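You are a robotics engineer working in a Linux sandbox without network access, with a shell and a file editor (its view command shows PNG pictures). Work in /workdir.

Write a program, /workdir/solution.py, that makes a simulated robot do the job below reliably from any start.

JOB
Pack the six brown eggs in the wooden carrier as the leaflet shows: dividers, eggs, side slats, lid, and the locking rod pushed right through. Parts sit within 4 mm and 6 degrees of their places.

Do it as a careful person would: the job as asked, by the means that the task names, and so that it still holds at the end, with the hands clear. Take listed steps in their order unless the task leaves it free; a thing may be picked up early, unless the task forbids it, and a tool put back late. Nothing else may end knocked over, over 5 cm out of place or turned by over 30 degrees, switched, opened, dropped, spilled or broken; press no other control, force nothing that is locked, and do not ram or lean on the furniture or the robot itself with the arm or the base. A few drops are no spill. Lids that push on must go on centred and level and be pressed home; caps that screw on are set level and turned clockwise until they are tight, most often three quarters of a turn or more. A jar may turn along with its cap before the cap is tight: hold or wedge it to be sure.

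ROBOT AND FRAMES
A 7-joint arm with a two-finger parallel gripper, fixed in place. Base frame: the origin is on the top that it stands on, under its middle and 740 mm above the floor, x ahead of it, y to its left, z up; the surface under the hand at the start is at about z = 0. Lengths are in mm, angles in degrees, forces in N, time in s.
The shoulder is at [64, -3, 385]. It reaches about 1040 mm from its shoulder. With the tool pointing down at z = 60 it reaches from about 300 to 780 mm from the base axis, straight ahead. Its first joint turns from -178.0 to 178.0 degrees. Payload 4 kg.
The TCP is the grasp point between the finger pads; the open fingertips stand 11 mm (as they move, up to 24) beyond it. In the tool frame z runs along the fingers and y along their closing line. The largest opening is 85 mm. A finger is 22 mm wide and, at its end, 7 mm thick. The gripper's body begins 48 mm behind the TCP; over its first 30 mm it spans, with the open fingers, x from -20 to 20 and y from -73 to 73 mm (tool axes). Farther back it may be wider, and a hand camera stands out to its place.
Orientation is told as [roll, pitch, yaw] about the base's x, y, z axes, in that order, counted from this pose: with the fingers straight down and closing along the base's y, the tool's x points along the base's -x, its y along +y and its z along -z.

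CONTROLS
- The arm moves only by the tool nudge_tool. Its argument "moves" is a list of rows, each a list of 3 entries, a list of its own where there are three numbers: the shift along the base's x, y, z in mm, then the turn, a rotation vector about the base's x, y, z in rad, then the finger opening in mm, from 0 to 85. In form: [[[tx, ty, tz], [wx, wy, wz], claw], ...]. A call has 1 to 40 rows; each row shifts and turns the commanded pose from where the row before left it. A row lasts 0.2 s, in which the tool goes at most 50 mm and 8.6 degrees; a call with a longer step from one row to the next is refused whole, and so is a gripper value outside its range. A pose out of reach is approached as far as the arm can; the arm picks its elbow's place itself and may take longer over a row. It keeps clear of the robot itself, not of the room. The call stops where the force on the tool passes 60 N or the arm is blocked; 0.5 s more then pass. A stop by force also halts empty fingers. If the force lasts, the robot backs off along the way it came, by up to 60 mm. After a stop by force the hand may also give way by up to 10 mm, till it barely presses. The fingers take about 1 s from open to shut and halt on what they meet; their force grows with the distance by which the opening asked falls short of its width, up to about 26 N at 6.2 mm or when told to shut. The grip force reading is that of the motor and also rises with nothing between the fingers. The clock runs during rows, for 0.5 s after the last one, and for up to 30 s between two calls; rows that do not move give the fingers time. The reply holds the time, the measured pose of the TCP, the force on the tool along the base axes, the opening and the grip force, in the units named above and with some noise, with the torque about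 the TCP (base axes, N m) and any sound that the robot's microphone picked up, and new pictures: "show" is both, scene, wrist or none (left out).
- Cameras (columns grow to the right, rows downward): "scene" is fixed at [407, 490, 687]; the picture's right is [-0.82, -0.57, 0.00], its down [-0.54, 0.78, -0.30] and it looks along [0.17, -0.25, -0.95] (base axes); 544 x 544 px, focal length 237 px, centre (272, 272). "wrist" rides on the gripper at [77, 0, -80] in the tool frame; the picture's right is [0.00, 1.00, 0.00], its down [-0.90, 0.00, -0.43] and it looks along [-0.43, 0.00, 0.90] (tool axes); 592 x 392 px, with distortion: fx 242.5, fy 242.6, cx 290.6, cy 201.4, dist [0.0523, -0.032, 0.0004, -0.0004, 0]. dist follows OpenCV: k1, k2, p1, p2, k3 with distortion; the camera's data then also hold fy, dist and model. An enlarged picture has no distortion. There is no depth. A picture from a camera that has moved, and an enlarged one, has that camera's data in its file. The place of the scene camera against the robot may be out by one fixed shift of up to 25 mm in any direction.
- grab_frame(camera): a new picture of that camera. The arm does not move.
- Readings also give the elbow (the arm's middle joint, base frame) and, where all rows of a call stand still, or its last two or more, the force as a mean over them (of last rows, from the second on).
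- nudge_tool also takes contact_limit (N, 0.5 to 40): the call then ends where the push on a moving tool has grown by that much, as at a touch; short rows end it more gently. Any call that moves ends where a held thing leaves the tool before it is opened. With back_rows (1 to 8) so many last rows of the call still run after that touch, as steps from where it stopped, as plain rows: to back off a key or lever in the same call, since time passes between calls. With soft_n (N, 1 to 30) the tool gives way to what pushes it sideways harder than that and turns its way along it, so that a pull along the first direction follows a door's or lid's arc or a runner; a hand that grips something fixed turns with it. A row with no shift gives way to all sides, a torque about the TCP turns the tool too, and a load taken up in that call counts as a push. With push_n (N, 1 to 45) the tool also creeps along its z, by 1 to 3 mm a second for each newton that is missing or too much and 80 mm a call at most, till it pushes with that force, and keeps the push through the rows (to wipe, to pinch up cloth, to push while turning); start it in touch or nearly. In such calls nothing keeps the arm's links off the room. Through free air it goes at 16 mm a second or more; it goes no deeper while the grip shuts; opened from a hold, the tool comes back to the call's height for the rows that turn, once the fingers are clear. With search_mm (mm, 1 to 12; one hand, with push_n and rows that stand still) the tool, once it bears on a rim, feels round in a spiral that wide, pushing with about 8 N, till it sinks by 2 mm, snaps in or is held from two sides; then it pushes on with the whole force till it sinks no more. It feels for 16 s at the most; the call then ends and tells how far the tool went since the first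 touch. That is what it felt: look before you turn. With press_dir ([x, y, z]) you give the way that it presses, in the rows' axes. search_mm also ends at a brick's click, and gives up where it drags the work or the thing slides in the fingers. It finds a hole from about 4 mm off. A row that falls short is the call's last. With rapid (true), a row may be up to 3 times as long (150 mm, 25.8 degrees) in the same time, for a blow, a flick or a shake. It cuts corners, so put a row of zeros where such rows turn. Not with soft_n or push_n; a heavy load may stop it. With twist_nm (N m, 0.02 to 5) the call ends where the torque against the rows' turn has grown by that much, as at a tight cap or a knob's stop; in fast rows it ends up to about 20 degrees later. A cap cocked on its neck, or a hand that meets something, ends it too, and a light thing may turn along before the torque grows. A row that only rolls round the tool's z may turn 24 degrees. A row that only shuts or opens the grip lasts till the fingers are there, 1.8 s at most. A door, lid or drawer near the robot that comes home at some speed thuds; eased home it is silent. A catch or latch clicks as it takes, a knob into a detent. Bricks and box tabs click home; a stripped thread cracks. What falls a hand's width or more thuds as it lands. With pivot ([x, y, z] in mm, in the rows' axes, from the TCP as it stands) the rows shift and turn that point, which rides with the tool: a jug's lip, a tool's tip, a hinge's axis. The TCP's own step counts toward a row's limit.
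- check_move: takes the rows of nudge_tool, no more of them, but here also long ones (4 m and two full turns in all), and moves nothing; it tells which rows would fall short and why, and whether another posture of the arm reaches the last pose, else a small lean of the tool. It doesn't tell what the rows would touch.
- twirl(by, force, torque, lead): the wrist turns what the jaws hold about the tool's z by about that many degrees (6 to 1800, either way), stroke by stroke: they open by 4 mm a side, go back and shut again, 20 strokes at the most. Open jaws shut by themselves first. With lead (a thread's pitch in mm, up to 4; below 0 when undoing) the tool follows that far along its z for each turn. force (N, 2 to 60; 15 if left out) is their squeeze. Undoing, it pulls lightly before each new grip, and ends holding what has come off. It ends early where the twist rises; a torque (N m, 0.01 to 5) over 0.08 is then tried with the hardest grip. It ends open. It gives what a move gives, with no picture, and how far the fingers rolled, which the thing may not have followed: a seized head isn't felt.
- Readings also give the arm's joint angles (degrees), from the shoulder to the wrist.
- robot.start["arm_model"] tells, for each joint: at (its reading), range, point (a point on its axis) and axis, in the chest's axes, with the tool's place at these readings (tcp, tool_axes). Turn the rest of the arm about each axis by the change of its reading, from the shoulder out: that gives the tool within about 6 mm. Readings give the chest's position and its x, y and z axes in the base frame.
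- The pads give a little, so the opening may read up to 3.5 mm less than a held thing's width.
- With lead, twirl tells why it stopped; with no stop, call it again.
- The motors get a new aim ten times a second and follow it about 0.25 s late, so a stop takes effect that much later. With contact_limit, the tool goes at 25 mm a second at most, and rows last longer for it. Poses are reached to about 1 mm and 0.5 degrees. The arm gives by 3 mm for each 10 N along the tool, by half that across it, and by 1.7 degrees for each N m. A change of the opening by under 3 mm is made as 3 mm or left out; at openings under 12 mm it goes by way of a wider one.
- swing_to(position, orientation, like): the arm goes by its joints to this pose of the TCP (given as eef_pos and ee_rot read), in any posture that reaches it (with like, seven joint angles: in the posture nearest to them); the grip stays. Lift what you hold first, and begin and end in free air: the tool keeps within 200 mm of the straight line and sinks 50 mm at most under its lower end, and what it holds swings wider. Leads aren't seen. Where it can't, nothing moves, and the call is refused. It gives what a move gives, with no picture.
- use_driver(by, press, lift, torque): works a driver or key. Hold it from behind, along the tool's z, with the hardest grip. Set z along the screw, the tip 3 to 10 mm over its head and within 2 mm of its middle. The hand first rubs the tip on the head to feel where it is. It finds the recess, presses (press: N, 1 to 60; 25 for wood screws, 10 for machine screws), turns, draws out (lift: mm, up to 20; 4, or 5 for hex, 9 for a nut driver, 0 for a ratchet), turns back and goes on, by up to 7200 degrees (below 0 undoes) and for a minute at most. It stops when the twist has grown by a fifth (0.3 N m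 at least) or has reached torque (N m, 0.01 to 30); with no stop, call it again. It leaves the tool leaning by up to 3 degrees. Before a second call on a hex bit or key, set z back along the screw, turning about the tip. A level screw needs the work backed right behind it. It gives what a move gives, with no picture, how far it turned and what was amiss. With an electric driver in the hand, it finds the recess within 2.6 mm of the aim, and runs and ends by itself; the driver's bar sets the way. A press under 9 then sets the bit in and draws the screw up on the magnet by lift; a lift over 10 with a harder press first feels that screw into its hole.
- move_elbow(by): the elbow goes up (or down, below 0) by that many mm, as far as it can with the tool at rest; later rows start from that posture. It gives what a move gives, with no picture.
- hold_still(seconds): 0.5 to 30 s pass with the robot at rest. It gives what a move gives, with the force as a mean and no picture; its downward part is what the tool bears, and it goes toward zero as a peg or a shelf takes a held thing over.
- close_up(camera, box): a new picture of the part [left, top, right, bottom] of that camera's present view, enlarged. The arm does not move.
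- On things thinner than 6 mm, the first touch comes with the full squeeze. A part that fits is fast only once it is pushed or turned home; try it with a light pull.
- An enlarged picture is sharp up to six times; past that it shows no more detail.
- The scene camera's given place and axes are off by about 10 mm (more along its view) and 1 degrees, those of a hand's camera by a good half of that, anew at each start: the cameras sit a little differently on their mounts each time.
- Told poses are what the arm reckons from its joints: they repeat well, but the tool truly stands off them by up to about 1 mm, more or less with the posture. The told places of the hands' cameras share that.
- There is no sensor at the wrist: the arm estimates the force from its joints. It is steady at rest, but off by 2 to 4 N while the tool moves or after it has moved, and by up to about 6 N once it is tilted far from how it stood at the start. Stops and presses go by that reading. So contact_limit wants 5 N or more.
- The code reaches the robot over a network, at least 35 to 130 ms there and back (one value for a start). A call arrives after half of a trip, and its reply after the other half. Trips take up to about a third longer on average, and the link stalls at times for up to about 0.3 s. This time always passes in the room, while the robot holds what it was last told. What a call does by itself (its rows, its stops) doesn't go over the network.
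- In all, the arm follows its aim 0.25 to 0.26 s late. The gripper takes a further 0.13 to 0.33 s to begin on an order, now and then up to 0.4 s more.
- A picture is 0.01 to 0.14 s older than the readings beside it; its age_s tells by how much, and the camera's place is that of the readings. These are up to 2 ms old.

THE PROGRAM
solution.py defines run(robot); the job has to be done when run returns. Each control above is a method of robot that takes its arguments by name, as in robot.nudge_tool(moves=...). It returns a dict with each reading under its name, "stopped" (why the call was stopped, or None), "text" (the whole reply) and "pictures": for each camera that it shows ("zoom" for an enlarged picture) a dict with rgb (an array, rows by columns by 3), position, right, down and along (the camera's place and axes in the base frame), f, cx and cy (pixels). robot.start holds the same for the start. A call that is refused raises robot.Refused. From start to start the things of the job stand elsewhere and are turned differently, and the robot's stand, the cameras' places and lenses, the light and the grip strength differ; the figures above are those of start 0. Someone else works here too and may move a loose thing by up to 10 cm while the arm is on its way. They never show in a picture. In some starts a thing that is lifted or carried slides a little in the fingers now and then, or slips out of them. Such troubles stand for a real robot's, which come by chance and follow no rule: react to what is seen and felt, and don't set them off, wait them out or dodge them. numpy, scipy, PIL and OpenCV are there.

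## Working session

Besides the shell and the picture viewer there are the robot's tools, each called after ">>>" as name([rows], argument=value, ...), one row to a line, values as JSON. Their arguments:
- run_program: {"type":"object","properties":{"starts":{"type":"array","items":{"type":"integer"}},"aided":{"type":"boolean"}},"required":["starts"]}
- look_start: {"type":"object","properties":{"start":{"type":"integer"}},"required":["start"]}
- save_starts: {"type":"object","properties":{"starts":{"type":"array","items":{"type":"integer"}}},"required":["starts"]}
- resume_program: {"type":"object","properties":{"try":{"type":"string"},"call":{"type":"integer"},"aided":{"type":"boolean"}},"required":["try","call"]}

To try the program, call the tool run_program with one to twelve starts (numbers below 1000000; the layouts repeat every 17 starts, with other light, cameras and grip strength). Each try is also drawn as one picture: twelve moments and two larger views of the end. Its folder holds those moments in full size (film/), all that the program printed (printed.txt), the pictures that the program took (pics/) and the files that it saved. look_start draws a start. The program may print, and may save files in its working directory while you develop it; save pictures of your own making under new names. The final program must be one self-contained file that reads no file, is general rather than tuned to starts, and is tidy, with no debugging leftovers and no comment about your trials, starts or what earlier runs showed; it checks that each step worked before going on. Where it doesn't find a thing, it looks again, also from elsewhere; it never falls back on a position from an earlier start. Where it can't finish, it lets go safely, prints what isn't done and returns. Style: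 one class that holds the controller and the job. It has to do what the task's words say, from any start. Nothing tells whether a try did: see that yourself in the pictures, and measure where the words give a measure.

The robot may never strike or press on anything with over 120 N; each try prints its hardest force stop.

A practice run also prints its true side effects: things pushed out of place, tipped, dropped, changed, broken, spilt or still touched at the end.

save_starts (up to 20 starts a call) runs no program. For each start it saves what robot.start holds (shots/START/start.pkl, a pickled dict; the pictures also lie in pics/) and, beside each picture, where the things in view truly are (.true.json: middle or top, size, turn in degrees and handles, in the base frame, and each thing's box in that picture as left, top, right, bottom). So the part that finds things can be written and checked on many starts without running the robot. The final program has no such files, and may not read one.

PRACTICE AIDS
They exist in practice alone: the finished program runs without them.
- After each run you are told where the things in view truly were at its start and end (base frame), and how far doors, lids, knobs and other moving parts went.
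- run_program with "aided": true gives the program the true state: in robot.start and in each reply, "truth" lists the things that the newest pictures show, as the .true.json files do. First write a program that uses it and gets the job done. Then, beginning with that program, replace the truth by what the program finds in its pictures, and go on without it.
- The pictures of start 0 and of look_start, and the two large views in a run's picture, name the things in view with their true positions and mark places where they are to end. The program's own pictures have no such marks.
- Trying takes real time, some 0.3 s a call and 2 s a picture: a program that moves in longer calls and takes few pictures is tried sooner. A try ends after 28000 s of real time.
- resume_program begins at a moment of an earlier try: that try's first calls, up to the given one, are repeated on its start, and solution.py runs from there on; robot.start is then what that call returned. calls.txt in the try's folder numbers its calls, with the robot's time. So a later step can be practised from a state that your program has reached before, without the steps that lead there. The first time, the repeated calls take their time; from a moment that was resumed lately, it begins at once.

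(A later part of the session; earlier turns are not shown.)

```bash
cd /workdir && cat src/2_motion.py; sed -n 240,568p src/5_job.py
```

```text
    # ------------------------------------------------------------------ motion

    def measure_arm(self, start):
        model = start["arm_model"]
        joints = np.array(model["point"]) + start["chest position"]
        self.shoulder = np.array([*joints[0, :2], joints[1, 2]])
        self.hand_length = np.linalg.norm(np.array(model["tcp"]) - model["point"][5])
        self.joint_limits = np.array(model["range"])[:, 1]
        self.joint_model = list(zip(joints, np.array(model["axis"], float), model["at"]))
        self.links = upper, fore = np.linalg.norm(joints[[3, 5]] - joints[[1, 3]], axis=1)
        folded = np.sqrt(upper ** 2 + fore ** 2 + 2 * upper * fore * np.cos(np.radians(self.joint_limits[3])))
        self.wrist_range = (folded + 10, upper + fore - 14)

    def told_pose(self, position, angles):
        tool = self.pose(position, *angles[::-1])
        tool[:3, :3] = tool[:3, :3] @ READING_ZERO
        return tool

    def joint_motions(self, joints):
        """For each joint at these readings, the shift and turn that one degree more of it gives to the hand."""
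        arm, rows = np.eye(4), []
        for (point, axis, zero), angle in zip(self.joint_model, joints):
            direction = arm[:3, :3] @ axis
            rows.append([*np.radians(np.cross(self.apply(arm, point), direction)), *direction])
            arm = arm @ self.turned(np.eye(4), axis * (angle - zero), point)
        return np.array(rows)

    def arm_error(self, joints):
        """The change that leads from the tool's told pose to its true one, at these joint readings."""
        return self.twist(self.joint_fix @ self.joint_motions(joints))

    def read(self, reply):
        self.joints = np.array(reply["joint angles"], float)
        self.arm_fix = self.arm_error(self.joints)
        self.tool = self.arm_fix @ self.told_pose(reply["eef_pos"], reply["ee_rot"])
        self.width, self.squeeze = float(reply["width"]), float(reply["grasp_force"])
        self.stopped = reply["stopped"]
        self.blocks += "blocked" in str(self.stopped)

    def wrist_of(self, tool):
        return tool[:3, 3] - self.hand_length * tool[:3, 2] - self.shoulder

    def bearing_of(self, point):
        return float(np.degrees(np.arctan2(point[1] - self.shoulder[1], point[0] - self.shoulder[0])))

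    def arm_coordinates(self, tool):
        """The wrist's bearing and radius, the TCP's height, and the hand's heading, tilt and roll."""
        wrist = self.wrist_of(tool)
        bearing = np.degrees(np.arctan2(wrist[1], wrist[0]))
        heading, pitch, roll = Rotation.from_matrix(tool[:3, :3] @ HAND_DOWN).as_euler("ZYX", degrees=True)
        return np.array([bearing, np.hypot(*wrist[:2]), tool[2, 3],
                         bearing + self.wrap(heading - bearing), -pitch, roll])

    def from_arm_coordinates(self, coordinates):
        bearing, radius, height, *angles = coordinates
        tool = self.hand((0, 0, height), *angles)
        outward = np.array([np.cos(np.radians(bearing)), np.sin(np.radians(bearing))])
        tool[:2, 3] = self.shoulder[:2] + radius * outward + self.hand_length * tool[:2, 2]
        return tool

    def posture(self, tool):
        """The joint angles that give this pose with the elbow up and the wrist least twisted."""
        wrist, (upper, fore) = self.wrist_of(tool), self.links
        span, bearing = np.linalg.norm(wrist), np.arctan2(wrist[1], wrist[0])
        elbow = np.arccos(np.clip((span ** 2 - upper ** 2 - fore ** 2) / (2 * upper * fore), -1, 1))
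        shoulder = np.arccos(wrist[2] / span) - np.arctan2(fore * np.sin(elbow), upper + fore * np.cos(elbow))
        forearm = Rotation.from_euler("ZY", [bearing, shoulder + elbow])
        first, bend, last = (forearm.inv() * Rotation.from_matrix(tool[:3, :3])).as_euler("ZYZ", degrees=True)
        wrists = self.wrap(np.array([(-first, bend, 180 - last), (180 - first, -bend, -last)]))
        strain = np.abs(wrists[:, 0] - self.joints[4] / 3) + 1000 * (np.abs(wrists[:, ::2]).max(1) > 150)
        return np.array([*np.degrees([bearing, shoulder, 0, elbow]), *wrists[strain.argmin()]])

    def reachable(self, tool):
        joints = self.posture(tool)
        within_limits = joints[1] > -2 and (np.abs(joints) < self.joint_limits - (25, 10, 0, 0, 25, 5, 25)).all()
        return within_limits and self.wrist_range[0] < np.linalg.norm(self.wrist_of(tool)) < self.wrist_range[1]

    def free(self, tool, opening, part, room=0.5):
        """Whether the hand has reach and room at that pose, and on its way in."""
        return (self.reachable(tool) and self.reachable(self.raised(tool, 35))
                and all(self.clearance(self.backed(tool, by), opening, part) > room for by in (0, 30)))

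    def send(self, poses, **options):
        """Commands the poses, a row each. Tells whether the arm went all the way."""
        for first in range(0, len(poses), 40):
            rows, (aim, *way) = [], self.inv(self.arm_fix) @ [self.command, *poses[first:first + 40]]
            for pose in way:
                # The robot rounds each row, so the rest is carried on to the next.
                shift = (pose[:3, 3] - aim[:3, 3]).round(1)
                turn = np.radians(self.turn_of(pose @ self.inv(aim))).round(3)
                rows.append([shift.tolist(), turn.tolist(), float(self.claw)])
                aim = self.pose(shift) @ self.turned(aim, np.degrees(turn), aim[:3, 3])
            self.read(self.robot.nudge_tool(moves=rows, **options))
            self.command = self.arm_fix @ aim
            if self.stopped or np.linalg.norm(self.tool[:3, 3] - self.command[:3, 3]) > 6:
                self.command = self.tool.copy()
                return False
        return True

    def line(self, start, end, step):
        shift, turn = end[:3, 3] - start[:3, 3], self.turn_of(self.inv(start) @ end)
        count = int(max(np.linalg.norm(shift) / step, np.linalg.norm(turn) / 6)) + 1
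        return [self.pose(shift * share) @ start @ self.twist([0, 0, 0, *(turn * share)])
                for share in np.arange(1, count + 1) / count]

    def arc(self, start, end):
        """Stations on a way round the robot's base, so close that the tool hardly sags between them."""
        first, last = self.arm_coordinates(start), self.arm_coordinates(end)
        poses = [self.from_arm_coordinates(first + share * (last - first)) for share in np.linspace(0, 1, 25)]
        swept = np.abs(np.diff([self.posture(pose)[:6] for pose in poses], axis=0)).max(1).cumsum()
        stations = np.searchsorted(swept, np.linspace(0, swept[-1], int(swept[-1] / 25) + 2)[1:-1])
        return [poses[k + 1] for k in np.unique(stations)] + [end]

    def move(self, target, step=20.0, **options):
        return self.send(self.line(self.command, target, step) + [target], **options)

    def reach(self, target, step=20.0, **options):
        """Moves to a pose that has to be reached. An arm that was pressing on something needs a second go."""
        for _ in range(2):
            if self.send(self.line(self.command, target, step) + [target] * 2, **options):
                return
            if self.stopped:
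                break
        raise RuntimeError(f"the arm did not get to {target[:3, 3].round()} ({self.stopped})")

    def ease_down(self, depth, sway):
        """Lowers the tool until it touches, swaying to and fro over the first few millimetres."""
        way = [self.pose(np.sin(k * np.pi / 4) * sway - (0, 0, k / 4)) @ self.command for k in range(25)]
        self.send(way + self.line(way[-1], self.raised(way[0], -depth), 4), contact_limit=9)

    def swing_like(self, target, joints):
        aim = self.inv(self.arm_error(joints)) @ target
        position = aim[:3, 3].round(1)
        angles = Rotation.from_matrix(aim[:3, :3] @ READING_ZERO).as_euler("xyz", degrees=True).round(1)
        self.read(self.robot.swing_to(position=position.tolist(), orientation=angles.tolist(), like=joints.tolist()))
        self.command = self.tool.copy() if self.stopped else self.arm_fix @ self.told_pose(position, angles)
        return not self.stopped

    def turn_wrist_over(self, twist):
        """Twists the forearm to that angle with the hand in line with it, which hardly moves a held thing."""
        rise = TRAVEL_Z + 50 + self.hand_length - (self.shoulder + self.wrist_of(self.command))[2]
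        high = self.within_reach(self.raised(self.command, rise))
        arm = self.posture(high)[:4]
        forearm = self.pose(yaw=arm[0], pitch=arm[1] + arm[3])[:3, 2]
        straight = self.turned(high, self.turn_between(high[:3, 2], forearm), self.shoulder + self.wrist_of(high))
        return self.move(high) and all(
            self.swing_like(straight, np.array([*arm, angle, 0, self.wrap(self.joints[4] + self.joints[6] - angle)]))
            for angle in (self.joints[4], twist))

    def swing(self, target):
        """Goes to a pose in free air by the joints, which keeps the elbow up and clear of the room."""
        joints = self.posture(target)
        with suppress(self.robot.Refused):
            return self.swing_like(target, joints)
        with suppress(self.robot.Refused):
            if abs(joints[4] - self.joints[4]) > 90:
                return self.turn_wrist_over(joints[4]) and self.swing_like(target, joints)
        return self.move(target)

    def within_reach(self, tool):
        """The pose, moved toward the robot as the arm's length demands, or away so that it does not lean back."""
        coordinates, rise, (upper, fore) = self.arm_coordinates(tool), self.wrist_of(tool)[2], self.links
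        nearest, farthest = np.square(self.wrist_range) - rise ** 2
        limits = max(nearest, fore ** 2 - (rise - upper) ** 2), farthest
        coordinates[1] = np.clip(coordinates[1], *np.sqrt(np.maximum(limits, 0)))
        return self.from_arm_coordinates(coordinates)

    def overhead(self, tool, height):
        """The pose raised to at least that height, or more if the hand lies on its side."""
        rise = height + 80 * max(0.0, 2 * abs(tool[2, 1]) - 1) - tool[2, 3]
        return self.within_reach(self.raised(tool, rise)) if rise > 1 else tool

    def travel(self, target):
        """Goes up, across and down to the target; to or from a search, high enough to clear what is not known."""
        start, end = self.overhead(self.command, TRAVEL_Z), self.overhead(target, TRAVEL_Z)
        corners = [start, end]
        if max(start[2, 3], end[2, 3]) > SEARCH_Z - 10:
            corners[1:1] = self.overhead(start, SEARCH_Z - 10), self.overhead(end, SEARCH_Z - 10)
        stations = (pose for here, there in pairwise(corners) if here is not there for pose in self.arc(here, there))
        if not ((start is self.command or self.move(start)) and all(map(self.swing, stations))):
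            raise RuntimeError(f"the arm was stopped on its way ({self.stopped})")
        if end is not target:
            self.reach(target)

    def grip(self, opening):
        self.claw = opening
        self.send([self.command] * 3)

    def grip_gently(self):
        """Shuts the fingers by steps, until they hold an egg firmly but not hard enough to crack it."""
        while self.claw > 24 and self.width - self.claw < (7 if self.squeeze < 17 else 2.5):
            self.grip(self.claw - 3.1)

    def settle(self, target, points, tolerance, tries=14):
        """Approaches the target anew until points that ride with the tool are where they should be.

        The tolerance is in mm along the hand's heading, across it, and upward.
        """
        axes = self.pose(yaw=self.yaw_of(target))[:3, :3]
        wanted = self.apply(target, points)
        aim = target
        self.move(aim, 10)
        for attempt in range(tries):
            error = (self.apply(self.tool, points) - wanted) @ axes / tolerance
            if np.abs(error).max() < 1 + 0.04 * attempt:
                break
            turn = self.turn_of(self.inv(self.tool) @ target)
            askew = np.abs(error - error.mean(0)).max() > 0.6
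            shift = -axes @ (error.mean(0) * tolerance)
            aim = self.pose(0.35 * shift) @ aim @ self.twist([0, 0, 0, *(0.35 * turn * askew)])
            side = (-1) ** attempt * (1.2 + 0.13 * (attempt % 5))
            away = self.pose((side, side, 1.3)) @ aim @ self.twist([0, 0, 0, 0, 0, 0.7 * side * askew])
            self.send([away, aim, aim])
        return (self.apply(self.tool, points) - wanted) @ axes


    # ------------------------------------------------------------------ plates

    def plate_grasps(self, plate, seat):
        """The grips on a plate's upper edge that leave room for the hand at its seat, the best first."""
        tilt, offset = PLATES[plate.kind]
        half, _, height = self.shapes[plate.kind].high
        options = sorted(product(range(-21, 31, 3), range(-54, 55, 6)), key=lambda o: abs(o[0] - 1) + abs(o[1]) * 2)
        grasps = [self.backed(self.hand((offset + shift, 0, height - 17), 0, tilt + lean), self.tip_length(4))
                  for lean, shift in options if abs(offset + shift) < half - 12]
        return [grasp for grasp in grasps if self.free(self.carrier.pose @ seat @ grasp, 5, plate)]

    def plate_hold(self, plate, pose, grasps):
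        """The first of the grips to be had on a plate at that pose, with the pose turned to suit it; else None."""
        if pose[2, 2] <= -0.1:
            return None
        holds = ((pose @ self.pose(yaw=turn), grasp) for grasp in grasps for turn in (0, 180))
        return next((hold for hold in holds if self.free(hold[0] @ hold[1], 24, plate, 1.5)), None)

    def fallen_plate_grips(self, plate, pose):
        """The grips, each with its width, for which there is room on a fallen plate at that pose."""
        shape = self.shapes[plate.kind]
        places = [along for along in (0, 15, -15, 30, -30, 45, -45, 70, -70) if abs(along) < shape.high[0] - 9]
        options = product((0, -10, 10, -20, 20), (7, -1), places, (90, -90, 180, 0), (0, 180))
        for tilt, depth, along, roll, heading in options:
            width = shape.high[2] if roll % 180 else 4.5
            tips = self.pose(shape.middle, roll=roll) @ self.hand((along, 0, abs(tilt) / 5.3 - depth), heading, tilt)
            grasp = self.backed(tips, self.tip_length(width))
            if (pose @ grasp)[2, 2] < -0.5 and self.free(pose @ grasp, width + 7, plate, 1.5):
                yield grasp, width

    def flat_at(self, plate, point):
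        """The plate's pose if it lay level on its face, with its middle at that point."""
        level = self.pose(point, self.yaw_of(plate.pose), 0, np.copysign(90, plate.pose[2, 1]))
        return level @ self.pose(-self.shapes[plate.kind].middle)

    def laid_flat(self, plate, shift):
        """How a plate would lie, flat on what is under it, after that shift."""
        shape, point = self.shapes[plate.kind], self.middle_of(plate) + shift
        for point[2] in np.arange(shape.high[1], point[2] + 12)[::-1]:
            if self.gap(self.apply(self.flat_at(plate, point), shape.body), plate) < 2.5:
< truncated lines 257-283 >
...Lays a fallen plate on top of a post of the carrier, where the fingers can get at its faces."""
        middle, (x, y, height) = self.shapes[plate.kind].middle, self.middle_of(plate)
        if height < 4.5:
            plate.pose = self.flat_at(plate, (x, y, self.shapes[plate.kind].high[1]))
        elif abs(plate.pose[2, 2]) < 0.2:
            level = self.pose(middle, roll=np.degrees(np.arctan(plate.pose[2, 2] / plate.pose[2, 1])))
            plate.pose = plate.pose @ level @ self.pose(-middle)
        side = self.bearing_of(self.carrier.pose[:3, 3]) - self.yaw_of(self.carrier.pose)
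        rests = [self.pose((x, 0, POST_Z + 2.2), side + turn, 0, 90) @ self.pose(-middle)
                 for turn in (-25, -10, -40, 5, -55) for x in (90, -90)]
        seats = [rest @ self.pose(yaw=turn) for rest in rests
                 if self.plate_hold(plate, self.carrier.pose @ rest, grasps) for turn in (0, 180)]
        plan = next(((grasp, width, seat) for grasp, width in self.fallen_plate_grips(plate, plate.pose)
                     for seat in seats if self.free(self.carrier.pose @ seat @ grasp, width + 7, plate, 0)), None)
        if plan is None:
            self.drag(plate)
            raise RuntimeError("it lay where the fingers could not get at it")
        grasp, width, seat = plan
        self.approach(plate, grasp, width + 7)
        try:
            self.take(plate, plate.pose @ grasp, width)
        except RuntimeError:
            self.let_go(width + 7)
            self.drag(plate)
            raise
        self.lift(40)
        self.bring(seat, 10, self.shapes[plate.kind].corners)
        self.settle(self.over(seat, 3), [self.apply(plate.in_hand, middle)], (0.7, 0.7, 0.7))
        self.move(self.raised(self.command, -4), 1, contact_limit=8)
        self.let_go(width + 7)
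        plate.pose = self.carrier.pose @ seat
        shot = self.look_at(plate, self.yaw_of(self.tool), 220)
        if not self.refine(plate, [shot], self.resting_spread(plate, 6), 8):
            raise RuntimeError("it did not stay on the post")

    def place_plate(self, plate, seat):
        half, _, height = self.shapes[plate.kind].high
        if plate.kind == "slat" and self.lean_of(plate.pose) > 90:
            plate.pose = plate.pose @ self.pose((0, 0, height), roll=180)
        grasps = self.plate_grasps(plate, seat)
        hold = self.plate_hold(plate, plate.pose, grasps)
        if hold is None:
            self.lay_on_post(plate, grasps)
            hold = self.plate_hold(plate, plate.pose, grasps)
        if hold is None:
            raise RuntimeError("it is out of reach")
        plate.pose, grasp = hold
        self.approach(plate, grasp, 24)
        self.take(plate, plate.pose @ grasp, 4.5)
        self.reach(self.pose(25 * plate.pose[2, 2] * plate.pose[:3, 2] + (0, 0, 15)) @ self.command, 8)
        zoom = [(25, 0, height), (half + 8, 0, height), (half + 8, 0, -10)]
        mouth = (END_WALL_Z if plate.kind == "slat" else CELL_WALL_Z) - seat[2, 3]
        for attempt in range(4):
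            self.bring(seat, mouth + 8, zoom)
            if plate.kind == "slat":
                entered = self.enter_slat(seat, 0.4 + 0.45 * attempt) and not self.see_held(zoom)
                bottom = self.over(seat, -1)
            else:
                ends = self.apply(plate.in_hand, [(-half, 0, 0), (half, 0, 0)])
                self.settle(self.over(seat, mouth + 2), ends, (0.4, 0.3, 1))
                entered, bottom = True, self.raised(self.command, -mouth - 3.5)
            if entered:
                self.move(bottom, 3, contact_limit=10)
                if self.tool[2, 3] < self.over(seat, 5)[2, 3]:
                    self.let_go(14)
                    return self.check_seated(plate, seat)
            self.lift(max(0, self.over(seat, mouth + 18)[2, 3] - self.command[2, 3]))
        raise RuntimeError("it does not go into its slots")

    def enter_slat(self, seat, sweep):
        """Eases the slat's square ends into their grooves: first the end that the camera sees, then the other."""
        def entering(depth, along, across, turn):
            end = self.pose((90 + along, across, END_WALL_Z - CELL_WALL_Z - depth), turn, 2)
            return self.over(seat @ end @ self.pose((-90, 0, 0)))

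        start = entering(-2, -1.5, 0, 0)
        self.settle(start, self.apply(self.held.in_hand, [(-90, 0, 0), (90, 0, 0)]), (0.6, 0.4, 1))
        way = [entering(k / 7 - 1, -1.5, sweep * np.sin(k * np.pi / 4), 0) for k in range(37)]
        for k in range(51):
            along, turn = sweep * np.sin(k * np.pi / np.array([11, 5])) * (0.7, 0.8)
            way.append(entering(4.5 + k / 8, 0.5 + along, 0, turn))
        return self.send(way + self.line(way[-1], entering(13, 0, 0, 0), 1), contact_limit=14)

    # -------------------------------------------------------------------- eggs

    def egg_grasp(self, egg, heading, tilt, roll=0.0):
        """The tool pose for a grip above the egg's waist, so that the fingertips stay over the walls of its cell."""
        height = 8.4 + 7 * np.sin(np.radians(abs(tilt))) + 18 * np.sin(np.radians(abs(roll)))
        tool = self.hand(self.apply(egg.pose, (0, 0, height)), heading, tilt, roll)
        return tool @ self.pose((tilt / 6, 0, -self.tip_length(41)))

    def upright_egg(self, egg, heading):
        """Sets the egg's x, which is free, to face that heading."""
        level = self.pose(egg.pose[:3, 3], heading)
        egg.pose = self.turned(level, self.turn_between((0, 0, 1), egg.pose[:3, 2]), level[:3, 3])

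    def place_egg(self, egg, seat):
        cell = (self.carrier.pose @ seat)[:3, 3]
        if np.linalg.norm(egg.pose[:3, 3] - cell) > 8 or self.lean_of(egg.pose) > 25:
            self.fetch_egg(egg, seat)
        for _ in range(6):
            if not self.held:
                self.regrip_egg(egg)
            self.seat_egg(seat)
            released = egg.pose
            if self.see_eggs([egg]) or self.lean_of(egg.pose) > 25:
                raise RuntimeError("it did not stay upright in its cell")
            # An egg that is let go beside the middle of its cup rolls there: the next is aimed that way.
            rolled = (egg.pose - released)[:3, 2] @ self.carrier.pose[:3, :2]
            self.egg_trim = np.clip(self.egg_trim + 6 * np.clip(rolled, -0.06, 0.06), -1, 1)
            if self.is_seated(egg, seat):
                return
            # Each new grip is a risk to the egg, so the margin that is asked for shrinks.
            self.egg_lean = min(self.egg_lean + 0.1, MOST_LEAN)
        raise RuntimeError("it keeps leaning in its cell")

    def see_eggs(self, eggs):
        """Measures eggs in their cells from three slanting sides. Gives those that were not to be seen."""
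        shots = []
        for turn, tilt in ((-15, -5), (-90, -15), (-160, -5)):
            self.see_carrier([self.look_at(self.carrier, self.yaw_of(self.carrier.pose) + turn, 260, tilt)])
            shots.append([self.shoot(self.corners_of(egg)) for egg in eggs])
        shots.append([self.scene_shot(egg) for egg in eggs])
        return [egg for egg, *views in zip(eggs, *shots) if not self.refine(egg, views, (3, 3, 1, 12, 12, 0.01), 5)]

    def straighten_eggs(self):
        """Looks over the packed eggs, and packs anew any that has been jolted out of its seat."""
        for _ in range(12):
            eggs = [thing for thing in self.things if thing.kind == "egg"]
            unseen = self.see_eggs(eggs)
            amiss = unseen or [egg for egg in eggs if not self.is_seated(egg, egg.seat)]
            if not amiss:
                return
            seat, amiss[0].seat = amiss[0].seat, None
            if unseen:
                self.look_over("egg")
            self.pack("egg", self.place_egg, seat, [(self.carrier.pose @ seat)[:3, 3]])
        raise RuntimeError("an egg keeps leaning in its cell")

    def on_board(self, egg):
        in_cup = self.lean_of(egg.pose) < 10 and abs(egg.pose[2, 3] - RESTS["egg"][0][0]) < 3.5
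        return in_cup and not self.in_carrier(egg)

    def study_egg(self, egg):
        """Looks closely at an egg from two sides, which also tells its point from its blunt end."""
        shots = [self.look_at(egg, self.bearing_of(egg.pose[:3, 3]), 220, 20, aside) for aside in (-90, 90)]
        fits = []
        for egg.pose in (egg.pose, self.upended("egg", egg.pose)):
            for span in (10, 4):
                egg.pose, support = self.fit(egg, shots, (6, 6, 6, 25, 25, 0.01), span)
            fits.append((support + 0.03 * egg.pose[2, 2], egg.pose))
        support, egg.pose = max(fits, key=lambda each: each[0])
        if support < 0.45:
            raise RuntimeError("it has rolled away")

    def fetch_egg(self, egg, seat):
        if not self.on_board(egg):
            self.study_egg(egg)
        for _ in range(4):
            if not self.on_board(egg):
                self.stand_egg(egg)
                self.study_egg(egg)
        bearing = self.bearing_of(egg.pose[:3, 3])
        self.upright_egg(egg, bearing)
        tilt = next((each for each in range(0, 45, 2)
                     if self.reachable(self.raised(self.egg_grasp(egg, bearing, each), 30))), None)
        if tilt is None or not self.on_board(egg):
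            raise RuntimeError("it does not stand within reach")
        self.approach(egg, self.inv(egg.pose) @ self.egg_grasp(egg, bearing, tilt), 56, (4, 4, 0.3, 0.01, 0.01, 0.01))
        self.take(egg, self.egg_grasp(egg, bearing, tilt), 37.5)
        side = np.sign((self.inv(self.carrier.pose) @ egg.pose)[1, 3])
        self.carry_low(self.over(self.pose((max(seat[0, 3], 0), 105 * side, EGG_SEAT_Z))))
        self.see_held(self.shapes["egg"].corners)
        self.carry_low(self.over_cup(seat))

    def carry_low(self, target):
        """Carries the held egg to above the target, gently and no higher than it takes to clear all things."""
        egg = self.held
        shell = self.apply(egg.in_hand, self.shapes["egg"].edges[:, :3])
        for height in np.linspace(135, TRAVEL_Z + 5, 6):
            start, end = self.overhead(self.command, height), self.overhead(target, height)
            if all(min(self.gap(self.apply(tool, shell), egg), self.clearance(tool, self.width, egg)) > 3
                   for tool in self.line(start, end, 8)):
                break
        self.reach(start, 8)
        self.reach(end, 12)

    def fallen_egg_grasp(self, egg):
        """A grip on a fallen egg, at best round its waist and from its point; with its width and the opening."""
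        def cost(grip):
            tool, short = grip
            _, across, along = egg.pose[:3, 2] @ tool[:3, :3]
            return along + 2 * abs(across) + short / 20 + 0.5 * tool[2, 2]

        grips = [(self.backed(self.hand(egg.pose[:3, 3], heading, tilt), self.tip_length(41) + short), short)
                 for heading, tilt, short in product(range(0, 360, 10), range(-20, 41, 10), (-5, 3, 8, 12.5))]
        for tool, short in sorted(grips, key=cost):
            lengthwise = (egg.pose[:3, 2] @ tool[:3, 1]) ** 2
            width = 2 * np.sqrt(np.interp(lengthwise, (0, 1), (EGG_RADIUS ** 2, EGG_HALF ** 2)))
            if self.free(tool, width + 8, egg):
                return self.inv(egg.pose) @ tool, width * min(1, 1.09 - 0.017 * short), width + 8
        raise RuntimeError("it lies where the fingers cannot get at it")

    def stand_egg(self, egg):
        """Takes a fallen egg, and stands it as upright as it can in a free cup of the egg board."""
        board = self.find("board")
        grasp, thickness, opening = self.fallen_egg_grasp(egg)
        self.approach(egg, grasp, opening, (3, 3, 3, 3, 3, 0.01))
        self.take(egg, egg.pose @ grasp, thickness)
        self.lift(70)
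        shots = [self.shoot(self.apply(self.tool @ egg.in_hand, self.shapes["egg"].corners)), self.scene_shot(egg)]
        self.refine(egg, shots, (4, 4, 4, 15, 15, 0.01), 6)
        egg.in_hand = self.inv(self.tool) @ egg.pose
        cups = [cup for cup in self.apply(board.pose, PLACES["board"]) if self.gap(cup[None], egg) > 19]
        cups.sort(key=np.linalg.norm)
        for share, turn, cup in product(np.linspace(1, 0, 9), sorted(range(-120, 121, 30), key=abs), cups):
            pose = self.hand((0, 0, 0), self.bearing_of(cup) + turn) @ egg.in_hand
            pose[:3, 3] = cup
            tool = self.turned(pose, share * self.turn_between(pose[:3, 2], (0, 0, 1)), cup) @ self.inv(egg.in_hand)
            if self.free(tool, opening, egg, 3):
                break
        else:
            raise RuntimeError("there is no free cup to stand it in")
        self.travel(self.raised(tool, 35))
        self.move(tool, 5, contact_limit=8)
        self.let_go(opening)

    def regrip_egg(self, egg):
        """Takes a leaning egg up from its cup again, with the hand leaning half as far."""
        heading = self.yaw_of(self.carrier.pose)
        self.upright_egg(egg, heading)
        egg.pose[2, 3] = EGG_SEAT_Z
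        roll, pitch, _ = np.clip(self.turn_of(self.pose(yaw=-heading) @ egg.pose) / 2, -7, 7)
        grasps = [self.egg_grasp(egg, heading, -pitch * share, roll * share) for share in (1, 0.5, 0)]
        tool = next((each for each in grasps if self.clearance(each, 49, egg) > 0.5), grasps[-1])
        self.grip(49)
        self.travel(self.raised(tool, 40))
        self.take(egg, tool, 37.5)
        self.lift(20)

    def over_cup(self, seat):
        """The tool pose that sets the held egg in its cup, as upright and as low as the room for the hand allows."""
        upright = self.over(self.pose((*self.egg_trim, -0.5)) @ seat)
        centre, axes = self.apply(upright, self.held.in_hand[:3, 3]), self.carrier.pose[:3, :3]
        back = self.turn_of(self.hand((0, 0, 0), self.yaw_of(self.carrier.pose)) @ self.inv(upright)) @ axes
        shares = np.linspace(0, 1, 6)
        options = [(back * (first, second, 1), rise)
                   for first, second, rise in product(shares, shares, (0, 1, 2, 4, 7, 11))]
        for turn, rise in sorted(options, key=lambda option: np.hypot(*option[0][:2]) + 8 * option[1]):
            tool = self.raised(self.turned(upright, axes @ turn, centre), rise)
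            if all(self.clearance(self.raised(tool, by), 45, self.held) > -0.3 for by in (-1.2, 20)):
                return tool
        raise RuntimeError("it lies too deep in the fingers")

    def seat_egg(self, seat):
        """Measures the held egg above its cell, where both cameras see it well, and sets it down."""
        self.reach(self.raised(self.over_cup(seat), 40), 8, contact_limit=10)
        self.see_held(self.shapes["egg"].corners)
        tool = self.over_cup(seat)
        if not all(self.move(self.raised(tool, by), 5, contact_limit=9) for by in (35, 2.5)):
            raise RuntimeError("it met something on its way into the cell")
        self.settle(self.raised(tool, 2.5), [self.held.in_hand[:3, 3]], (0.3, 0.3, 0.5))
```

```bash
cd /workdir && ls runs/038_start149 runs/038_start149/film | head -40; ls runs/038_start149/pics | head -5
```

```text
runs/038_start149:
calls.txt
cands.pkl
film
film.png
pics
printed.txt
shots.pkl
solution.py
start.pkl

runs/038_start149/film:
00_0s.png
01_25s.png
02_69s.png
03_115s.png
04_173s.png
05_224s.png
06_283s.png
07_371s.png
08_494s.png
09_708s.png
10_921s.png
11_1098s.png
000_scene.json
000_scene.png
000_wrist.json
000_wrist.png
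005_zoom.json
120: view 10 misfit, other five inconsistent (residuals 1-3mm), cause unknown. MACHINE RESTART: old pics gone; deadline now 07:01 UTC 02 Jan
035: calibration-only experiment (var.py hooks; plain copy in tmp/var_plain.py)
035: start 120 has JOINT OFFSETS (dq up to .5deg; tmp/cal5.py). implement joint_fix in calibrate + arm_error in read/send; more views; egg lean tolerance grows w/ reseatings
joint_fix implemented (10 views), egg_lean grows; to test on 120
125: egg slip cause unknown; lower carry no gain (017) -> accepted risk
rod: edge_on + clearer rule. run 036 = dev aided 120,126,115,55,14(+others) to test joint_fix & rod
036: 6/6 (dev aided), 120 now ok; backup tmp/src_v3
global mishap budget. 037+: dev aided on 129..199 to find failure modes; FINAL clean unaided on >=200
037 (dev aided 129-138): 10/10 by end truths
```

View /workdir/runs/038_start149/film.png

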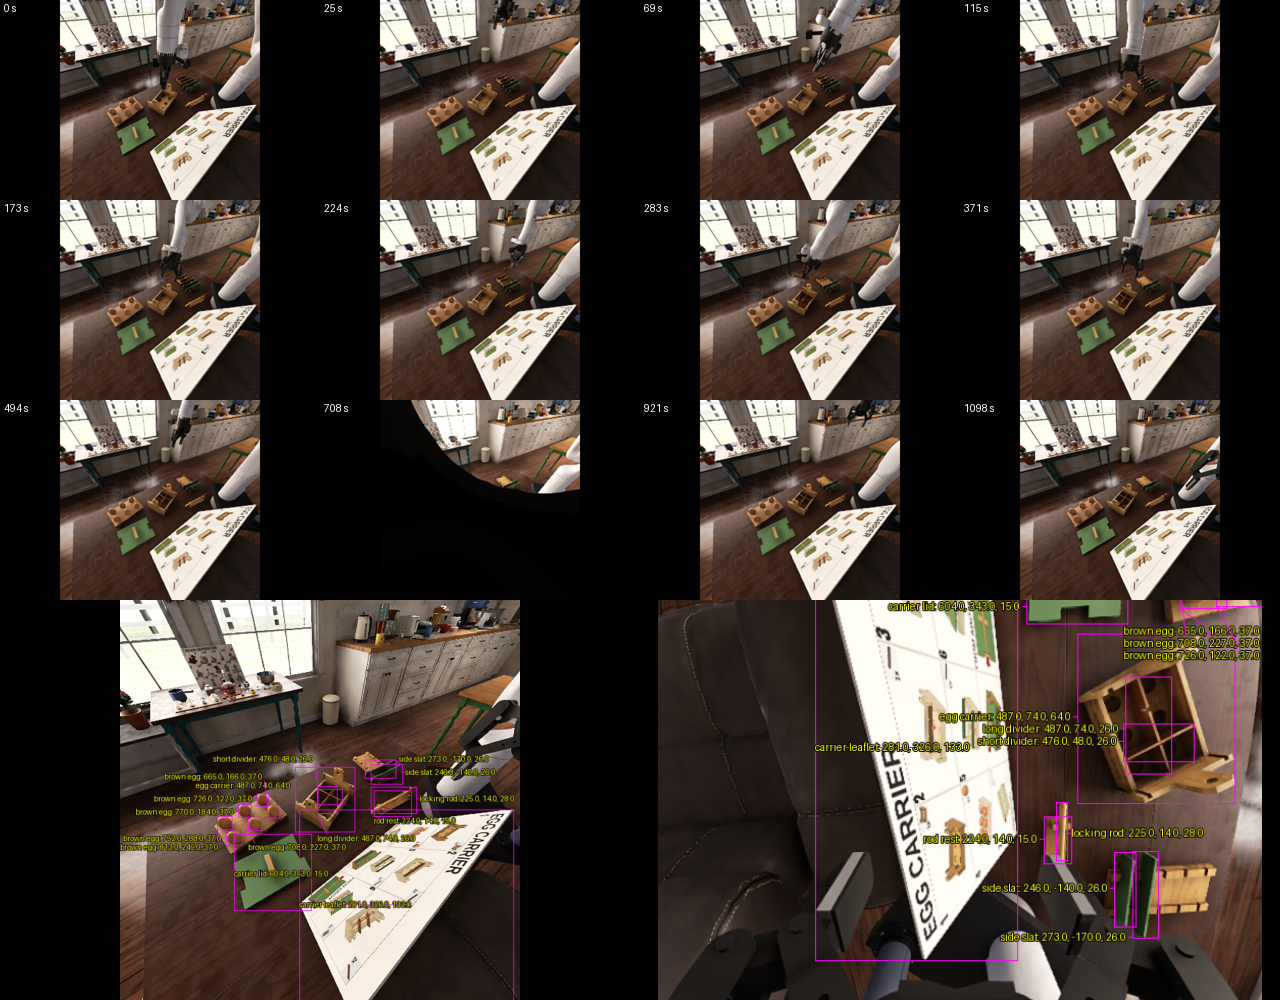

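```bash
cd /workdir; for r in 019 023 028 029 030 031 034 036 037 038; do python3 ev.py $r 2000 2>/dev/null | while read l; do echo "$l" | grep -oE "^[0-9]+_start[0-9]+|(\+[a-z]+[0-9]+ )?SLIP@[0-9]+z[0-9]+( \[[^]]*\]y[-0-9]+t[0-9]+)?" | tr '\n' ' ' | grep SLIP; done; done | cut -c1-260; cat ev.py | head -40
```

```text
019_start10 +slat551 SLIP@573z134 [490,31,87]y47t0 
019_start13 +egg249 SLIP@263z84 SLIP@315z66 [439,31,75]y112t0 
019_start20 +egg279 SLIP@324z74 [529,67,34]y77t10 SLIP@386z66 +egg499 SLIP@514z114 [792,242,33]y91t97 SLIP@718z73 [529,68,35]y77t3 
019_start6 SLIP@82z157 [353,-110,20]y26t90 
023_start104 +egg529 SLIP@541z88 
034_start121 +long107 SLIP@118z83 [487,90,175]y-25t180 +slat676 SLIP@689z172 [343,-93,21]y68t90 
034_start124 +slat774 SLIP@796z65 [447,59,175]y17t1 
034_start125 +egg443 SLIP@465z135 [873,-120,-721]y140t101 
036_start115 +long148 SLIP@160z83 [412,85,173]y-20t176 +short317 SLIP@335z195 [316,-220,20]y50t90 
036_start120 SLIP@93z195 [330,-177,20]y56t90 
038_start115 +short198 SLIP@232z106 [493,5,32]y172t44 SLIP@308z62 
038_start149 +short150 SLIP@169z193 [863,-505,-738]y76t90 
# ev.py RUN [max]: compact events, with first true resting place after each drop/trouble
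import sys,re,glob
for f in sorted(glob.glob(f'runs/{sys.argv[1]}*/printed.txt')):
    out=[];n=0;want=None
    for l in open(f):
        l=l.rstrip();m=re.match(r' #(\d+)',l)
        if m:
            n=int(m[1])
            if 'left the tool' in l: out.append(f'SLIP@{n}z'+re.search(r'p\[[^,]*,[^,]*, (\d+)',l)[1])
        elif l.startswith('   TRUTH') and want and want in l:
            out.append(re.sub(r'\.0| ','',l[l.index('['):].replace('] ',']y').replace('.0 ','t')));want=None
        elif l.startswith('Trouble'):
            want=l[17:l.index(':')];t=l[l.index(':')+2:]
            if 'dropped' not in t and 'left the tool' not in t: out.append(f'T{n}:'+t.replace('it ','').replace('the ','')[:32])
        elif l.startswith('RESULT'): out.append(f'+{l.split()[1]}{l.split()[-1]}')
        elif l.startswith('DROP'): out.append(f'DROP {l.split()[1]}@{n}u{l.split()[2]}')
        elif re.match(r'[A-Z]',l) and not re.match(r'CAL (True|scene)|FIND|SURVEY -?30',l):
            out.append(l.replace('LAY_ON_POST call ','LAY').replace('STAND_EGG call ','STAND').replace('SURVEY 0','S').replace('The carrier is packed and locked.','DONE')[:60 if l[:3]!='ERR' else 400])
    print(f[5:].strip('/'),' '.join(out)[2:int(sys.argv[2]) if len(sys.argv)>2 else 1500])
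```

```bash
cd /workdir && for f in runs/0{1,2,3}*/printed.txt; do awk -v f=$f '/^ #/{n=substr($1,2)+0; l=$0} /TRUTH egg carrier/{ if (c++>0) {print f, n, $0, substr(l,1,50)} }' $f | sed -E 's/  */ /g' | head -2; done | cut -c6-170 | head -50; grep -n "TRUTH" tail.py
```

```text
010_start4/printed.txt 765 TRUTH egg carrier [495, 121, 64] 29.0 0 #765 nudge t1177.3 p[379.4, 52.6, 125.3] r[-15.7,
010_start4/printed.txt 771 TRUTH egg carrier [527, 139, 113] 29.0 48 #771 nudge t1184.6 p[443.5, 89.9, 291.5] r[-0.2, 
010_start5/printed.txt 213 TRUTH egg carrier [474, -24, 64] 17.0 0 #213 nudge t348.5 p[429.3, -64.2, 71.2] r[5.1, -7
010_start5/printed.txt 315 TRUTH egg carrier [474, -27, 64] 18.0 0 #315 nudge t455.8 p[428.8, -23.5, 106.8] r[-12.1,
012_start14/printed.txt 153 TRUTH egg carrier [476, 92, 64] 72.0 0 #153 nudge t262.5 p[458.9, 126.1, 78.9] r[0.0, 29
012_start14/printed.txt 165 TRUTH egg carrier [474, 92, 64] 72.0 0 #165 nudge t280.1 p[423.4, 109.1, 209.5] r[0.1, 2
020_start49/printed.txt 1484 TRUTH egg carrier [491, 88, 64] 50.0 0 #1484 swing t3684.8 p[452.7, 42.5, 239.6] r[0.1, 
020_start49/printed.txt 1556 TRUTH egg carrier [493, 90, 64] 50.0 0 #1556 swing t3795.6 p[455.3, 44.7, 238.7] r[0.1, 
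024_start14/printed.txt 351 TRUTH egg carrier [482, 96, 64] 71.0 0 #351 swing t843.3 p[445.7, 73.7, 195.7] r[-0.1, 2
032_start110/printed.txt 219 TRUTH egg carrier [501, 92, 64] 24.0 0 #219 nudge t437.3 p[303.1, 1.6, 127.1] r[-16.0, -
032_start110/printed.txt 231 TRUTH egg carrier [498, 92, 64] 23.0 0 #231 swing t460.5 p[358.5, 76.7, 238.0] r[-0.1, 2
032_start112/printed.txt 216 TRUTH egg carrier [515, 57, 64] 47.0 0 #216 nudge t419.9 p[363.8, -101.4, 124.1] r[-0.1,
032_start114/printed.txt 218 TRUTH egg carrier [482, 135, 64] 46.0 0 #218 nudge t414.5 p[341.4, -14.4, 124.7] r[-0.1, 
032_start114/printed.txt 229 TRUTH egg carrier [481, 133, 64] 46.0 0 #229 swing t434.8 p[369.5, 76.1, 238.1] r[0.1, 20
032_start115/printed.txt 278 TRUTH egg carrier [490, 83, 64] 68.0 0 #278 swing t474.7 p[415.8, 7.9, 239.6] r[-0.3, 20
033_start115/printed.txt 219 TRUTH egg carrier [491, 82, 64] 68.0 0 #219 swing t388.1 p[471.2, 33.6, 239.3] r[0.0, 25
033_start115/printed.txt 284 TRUTH egg carrier [493, 89, 64] 68.0 0 #284 swing t550.7 p[470.1, 30.8, 239.5] r[0.0, 25
034_start120/printed.txt 727 TRUTH egg carrier [456, 44, 64] 53.0 0 #727 swing t1291.6 p[480.8, 64.9, 225.4] r[-0.2, 
034_start120/printed.txt 761 TRUTH egg carrier [459, 41, 64] 55.0 0 #761 swing t1339.8 p[483.6, 62.4, 225.0] r[-0.3, 
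17:                if show: print("   TRUTH", t["name"], [int(c) for c in t["centre"]], t["yaw"], t["tilt"])
```

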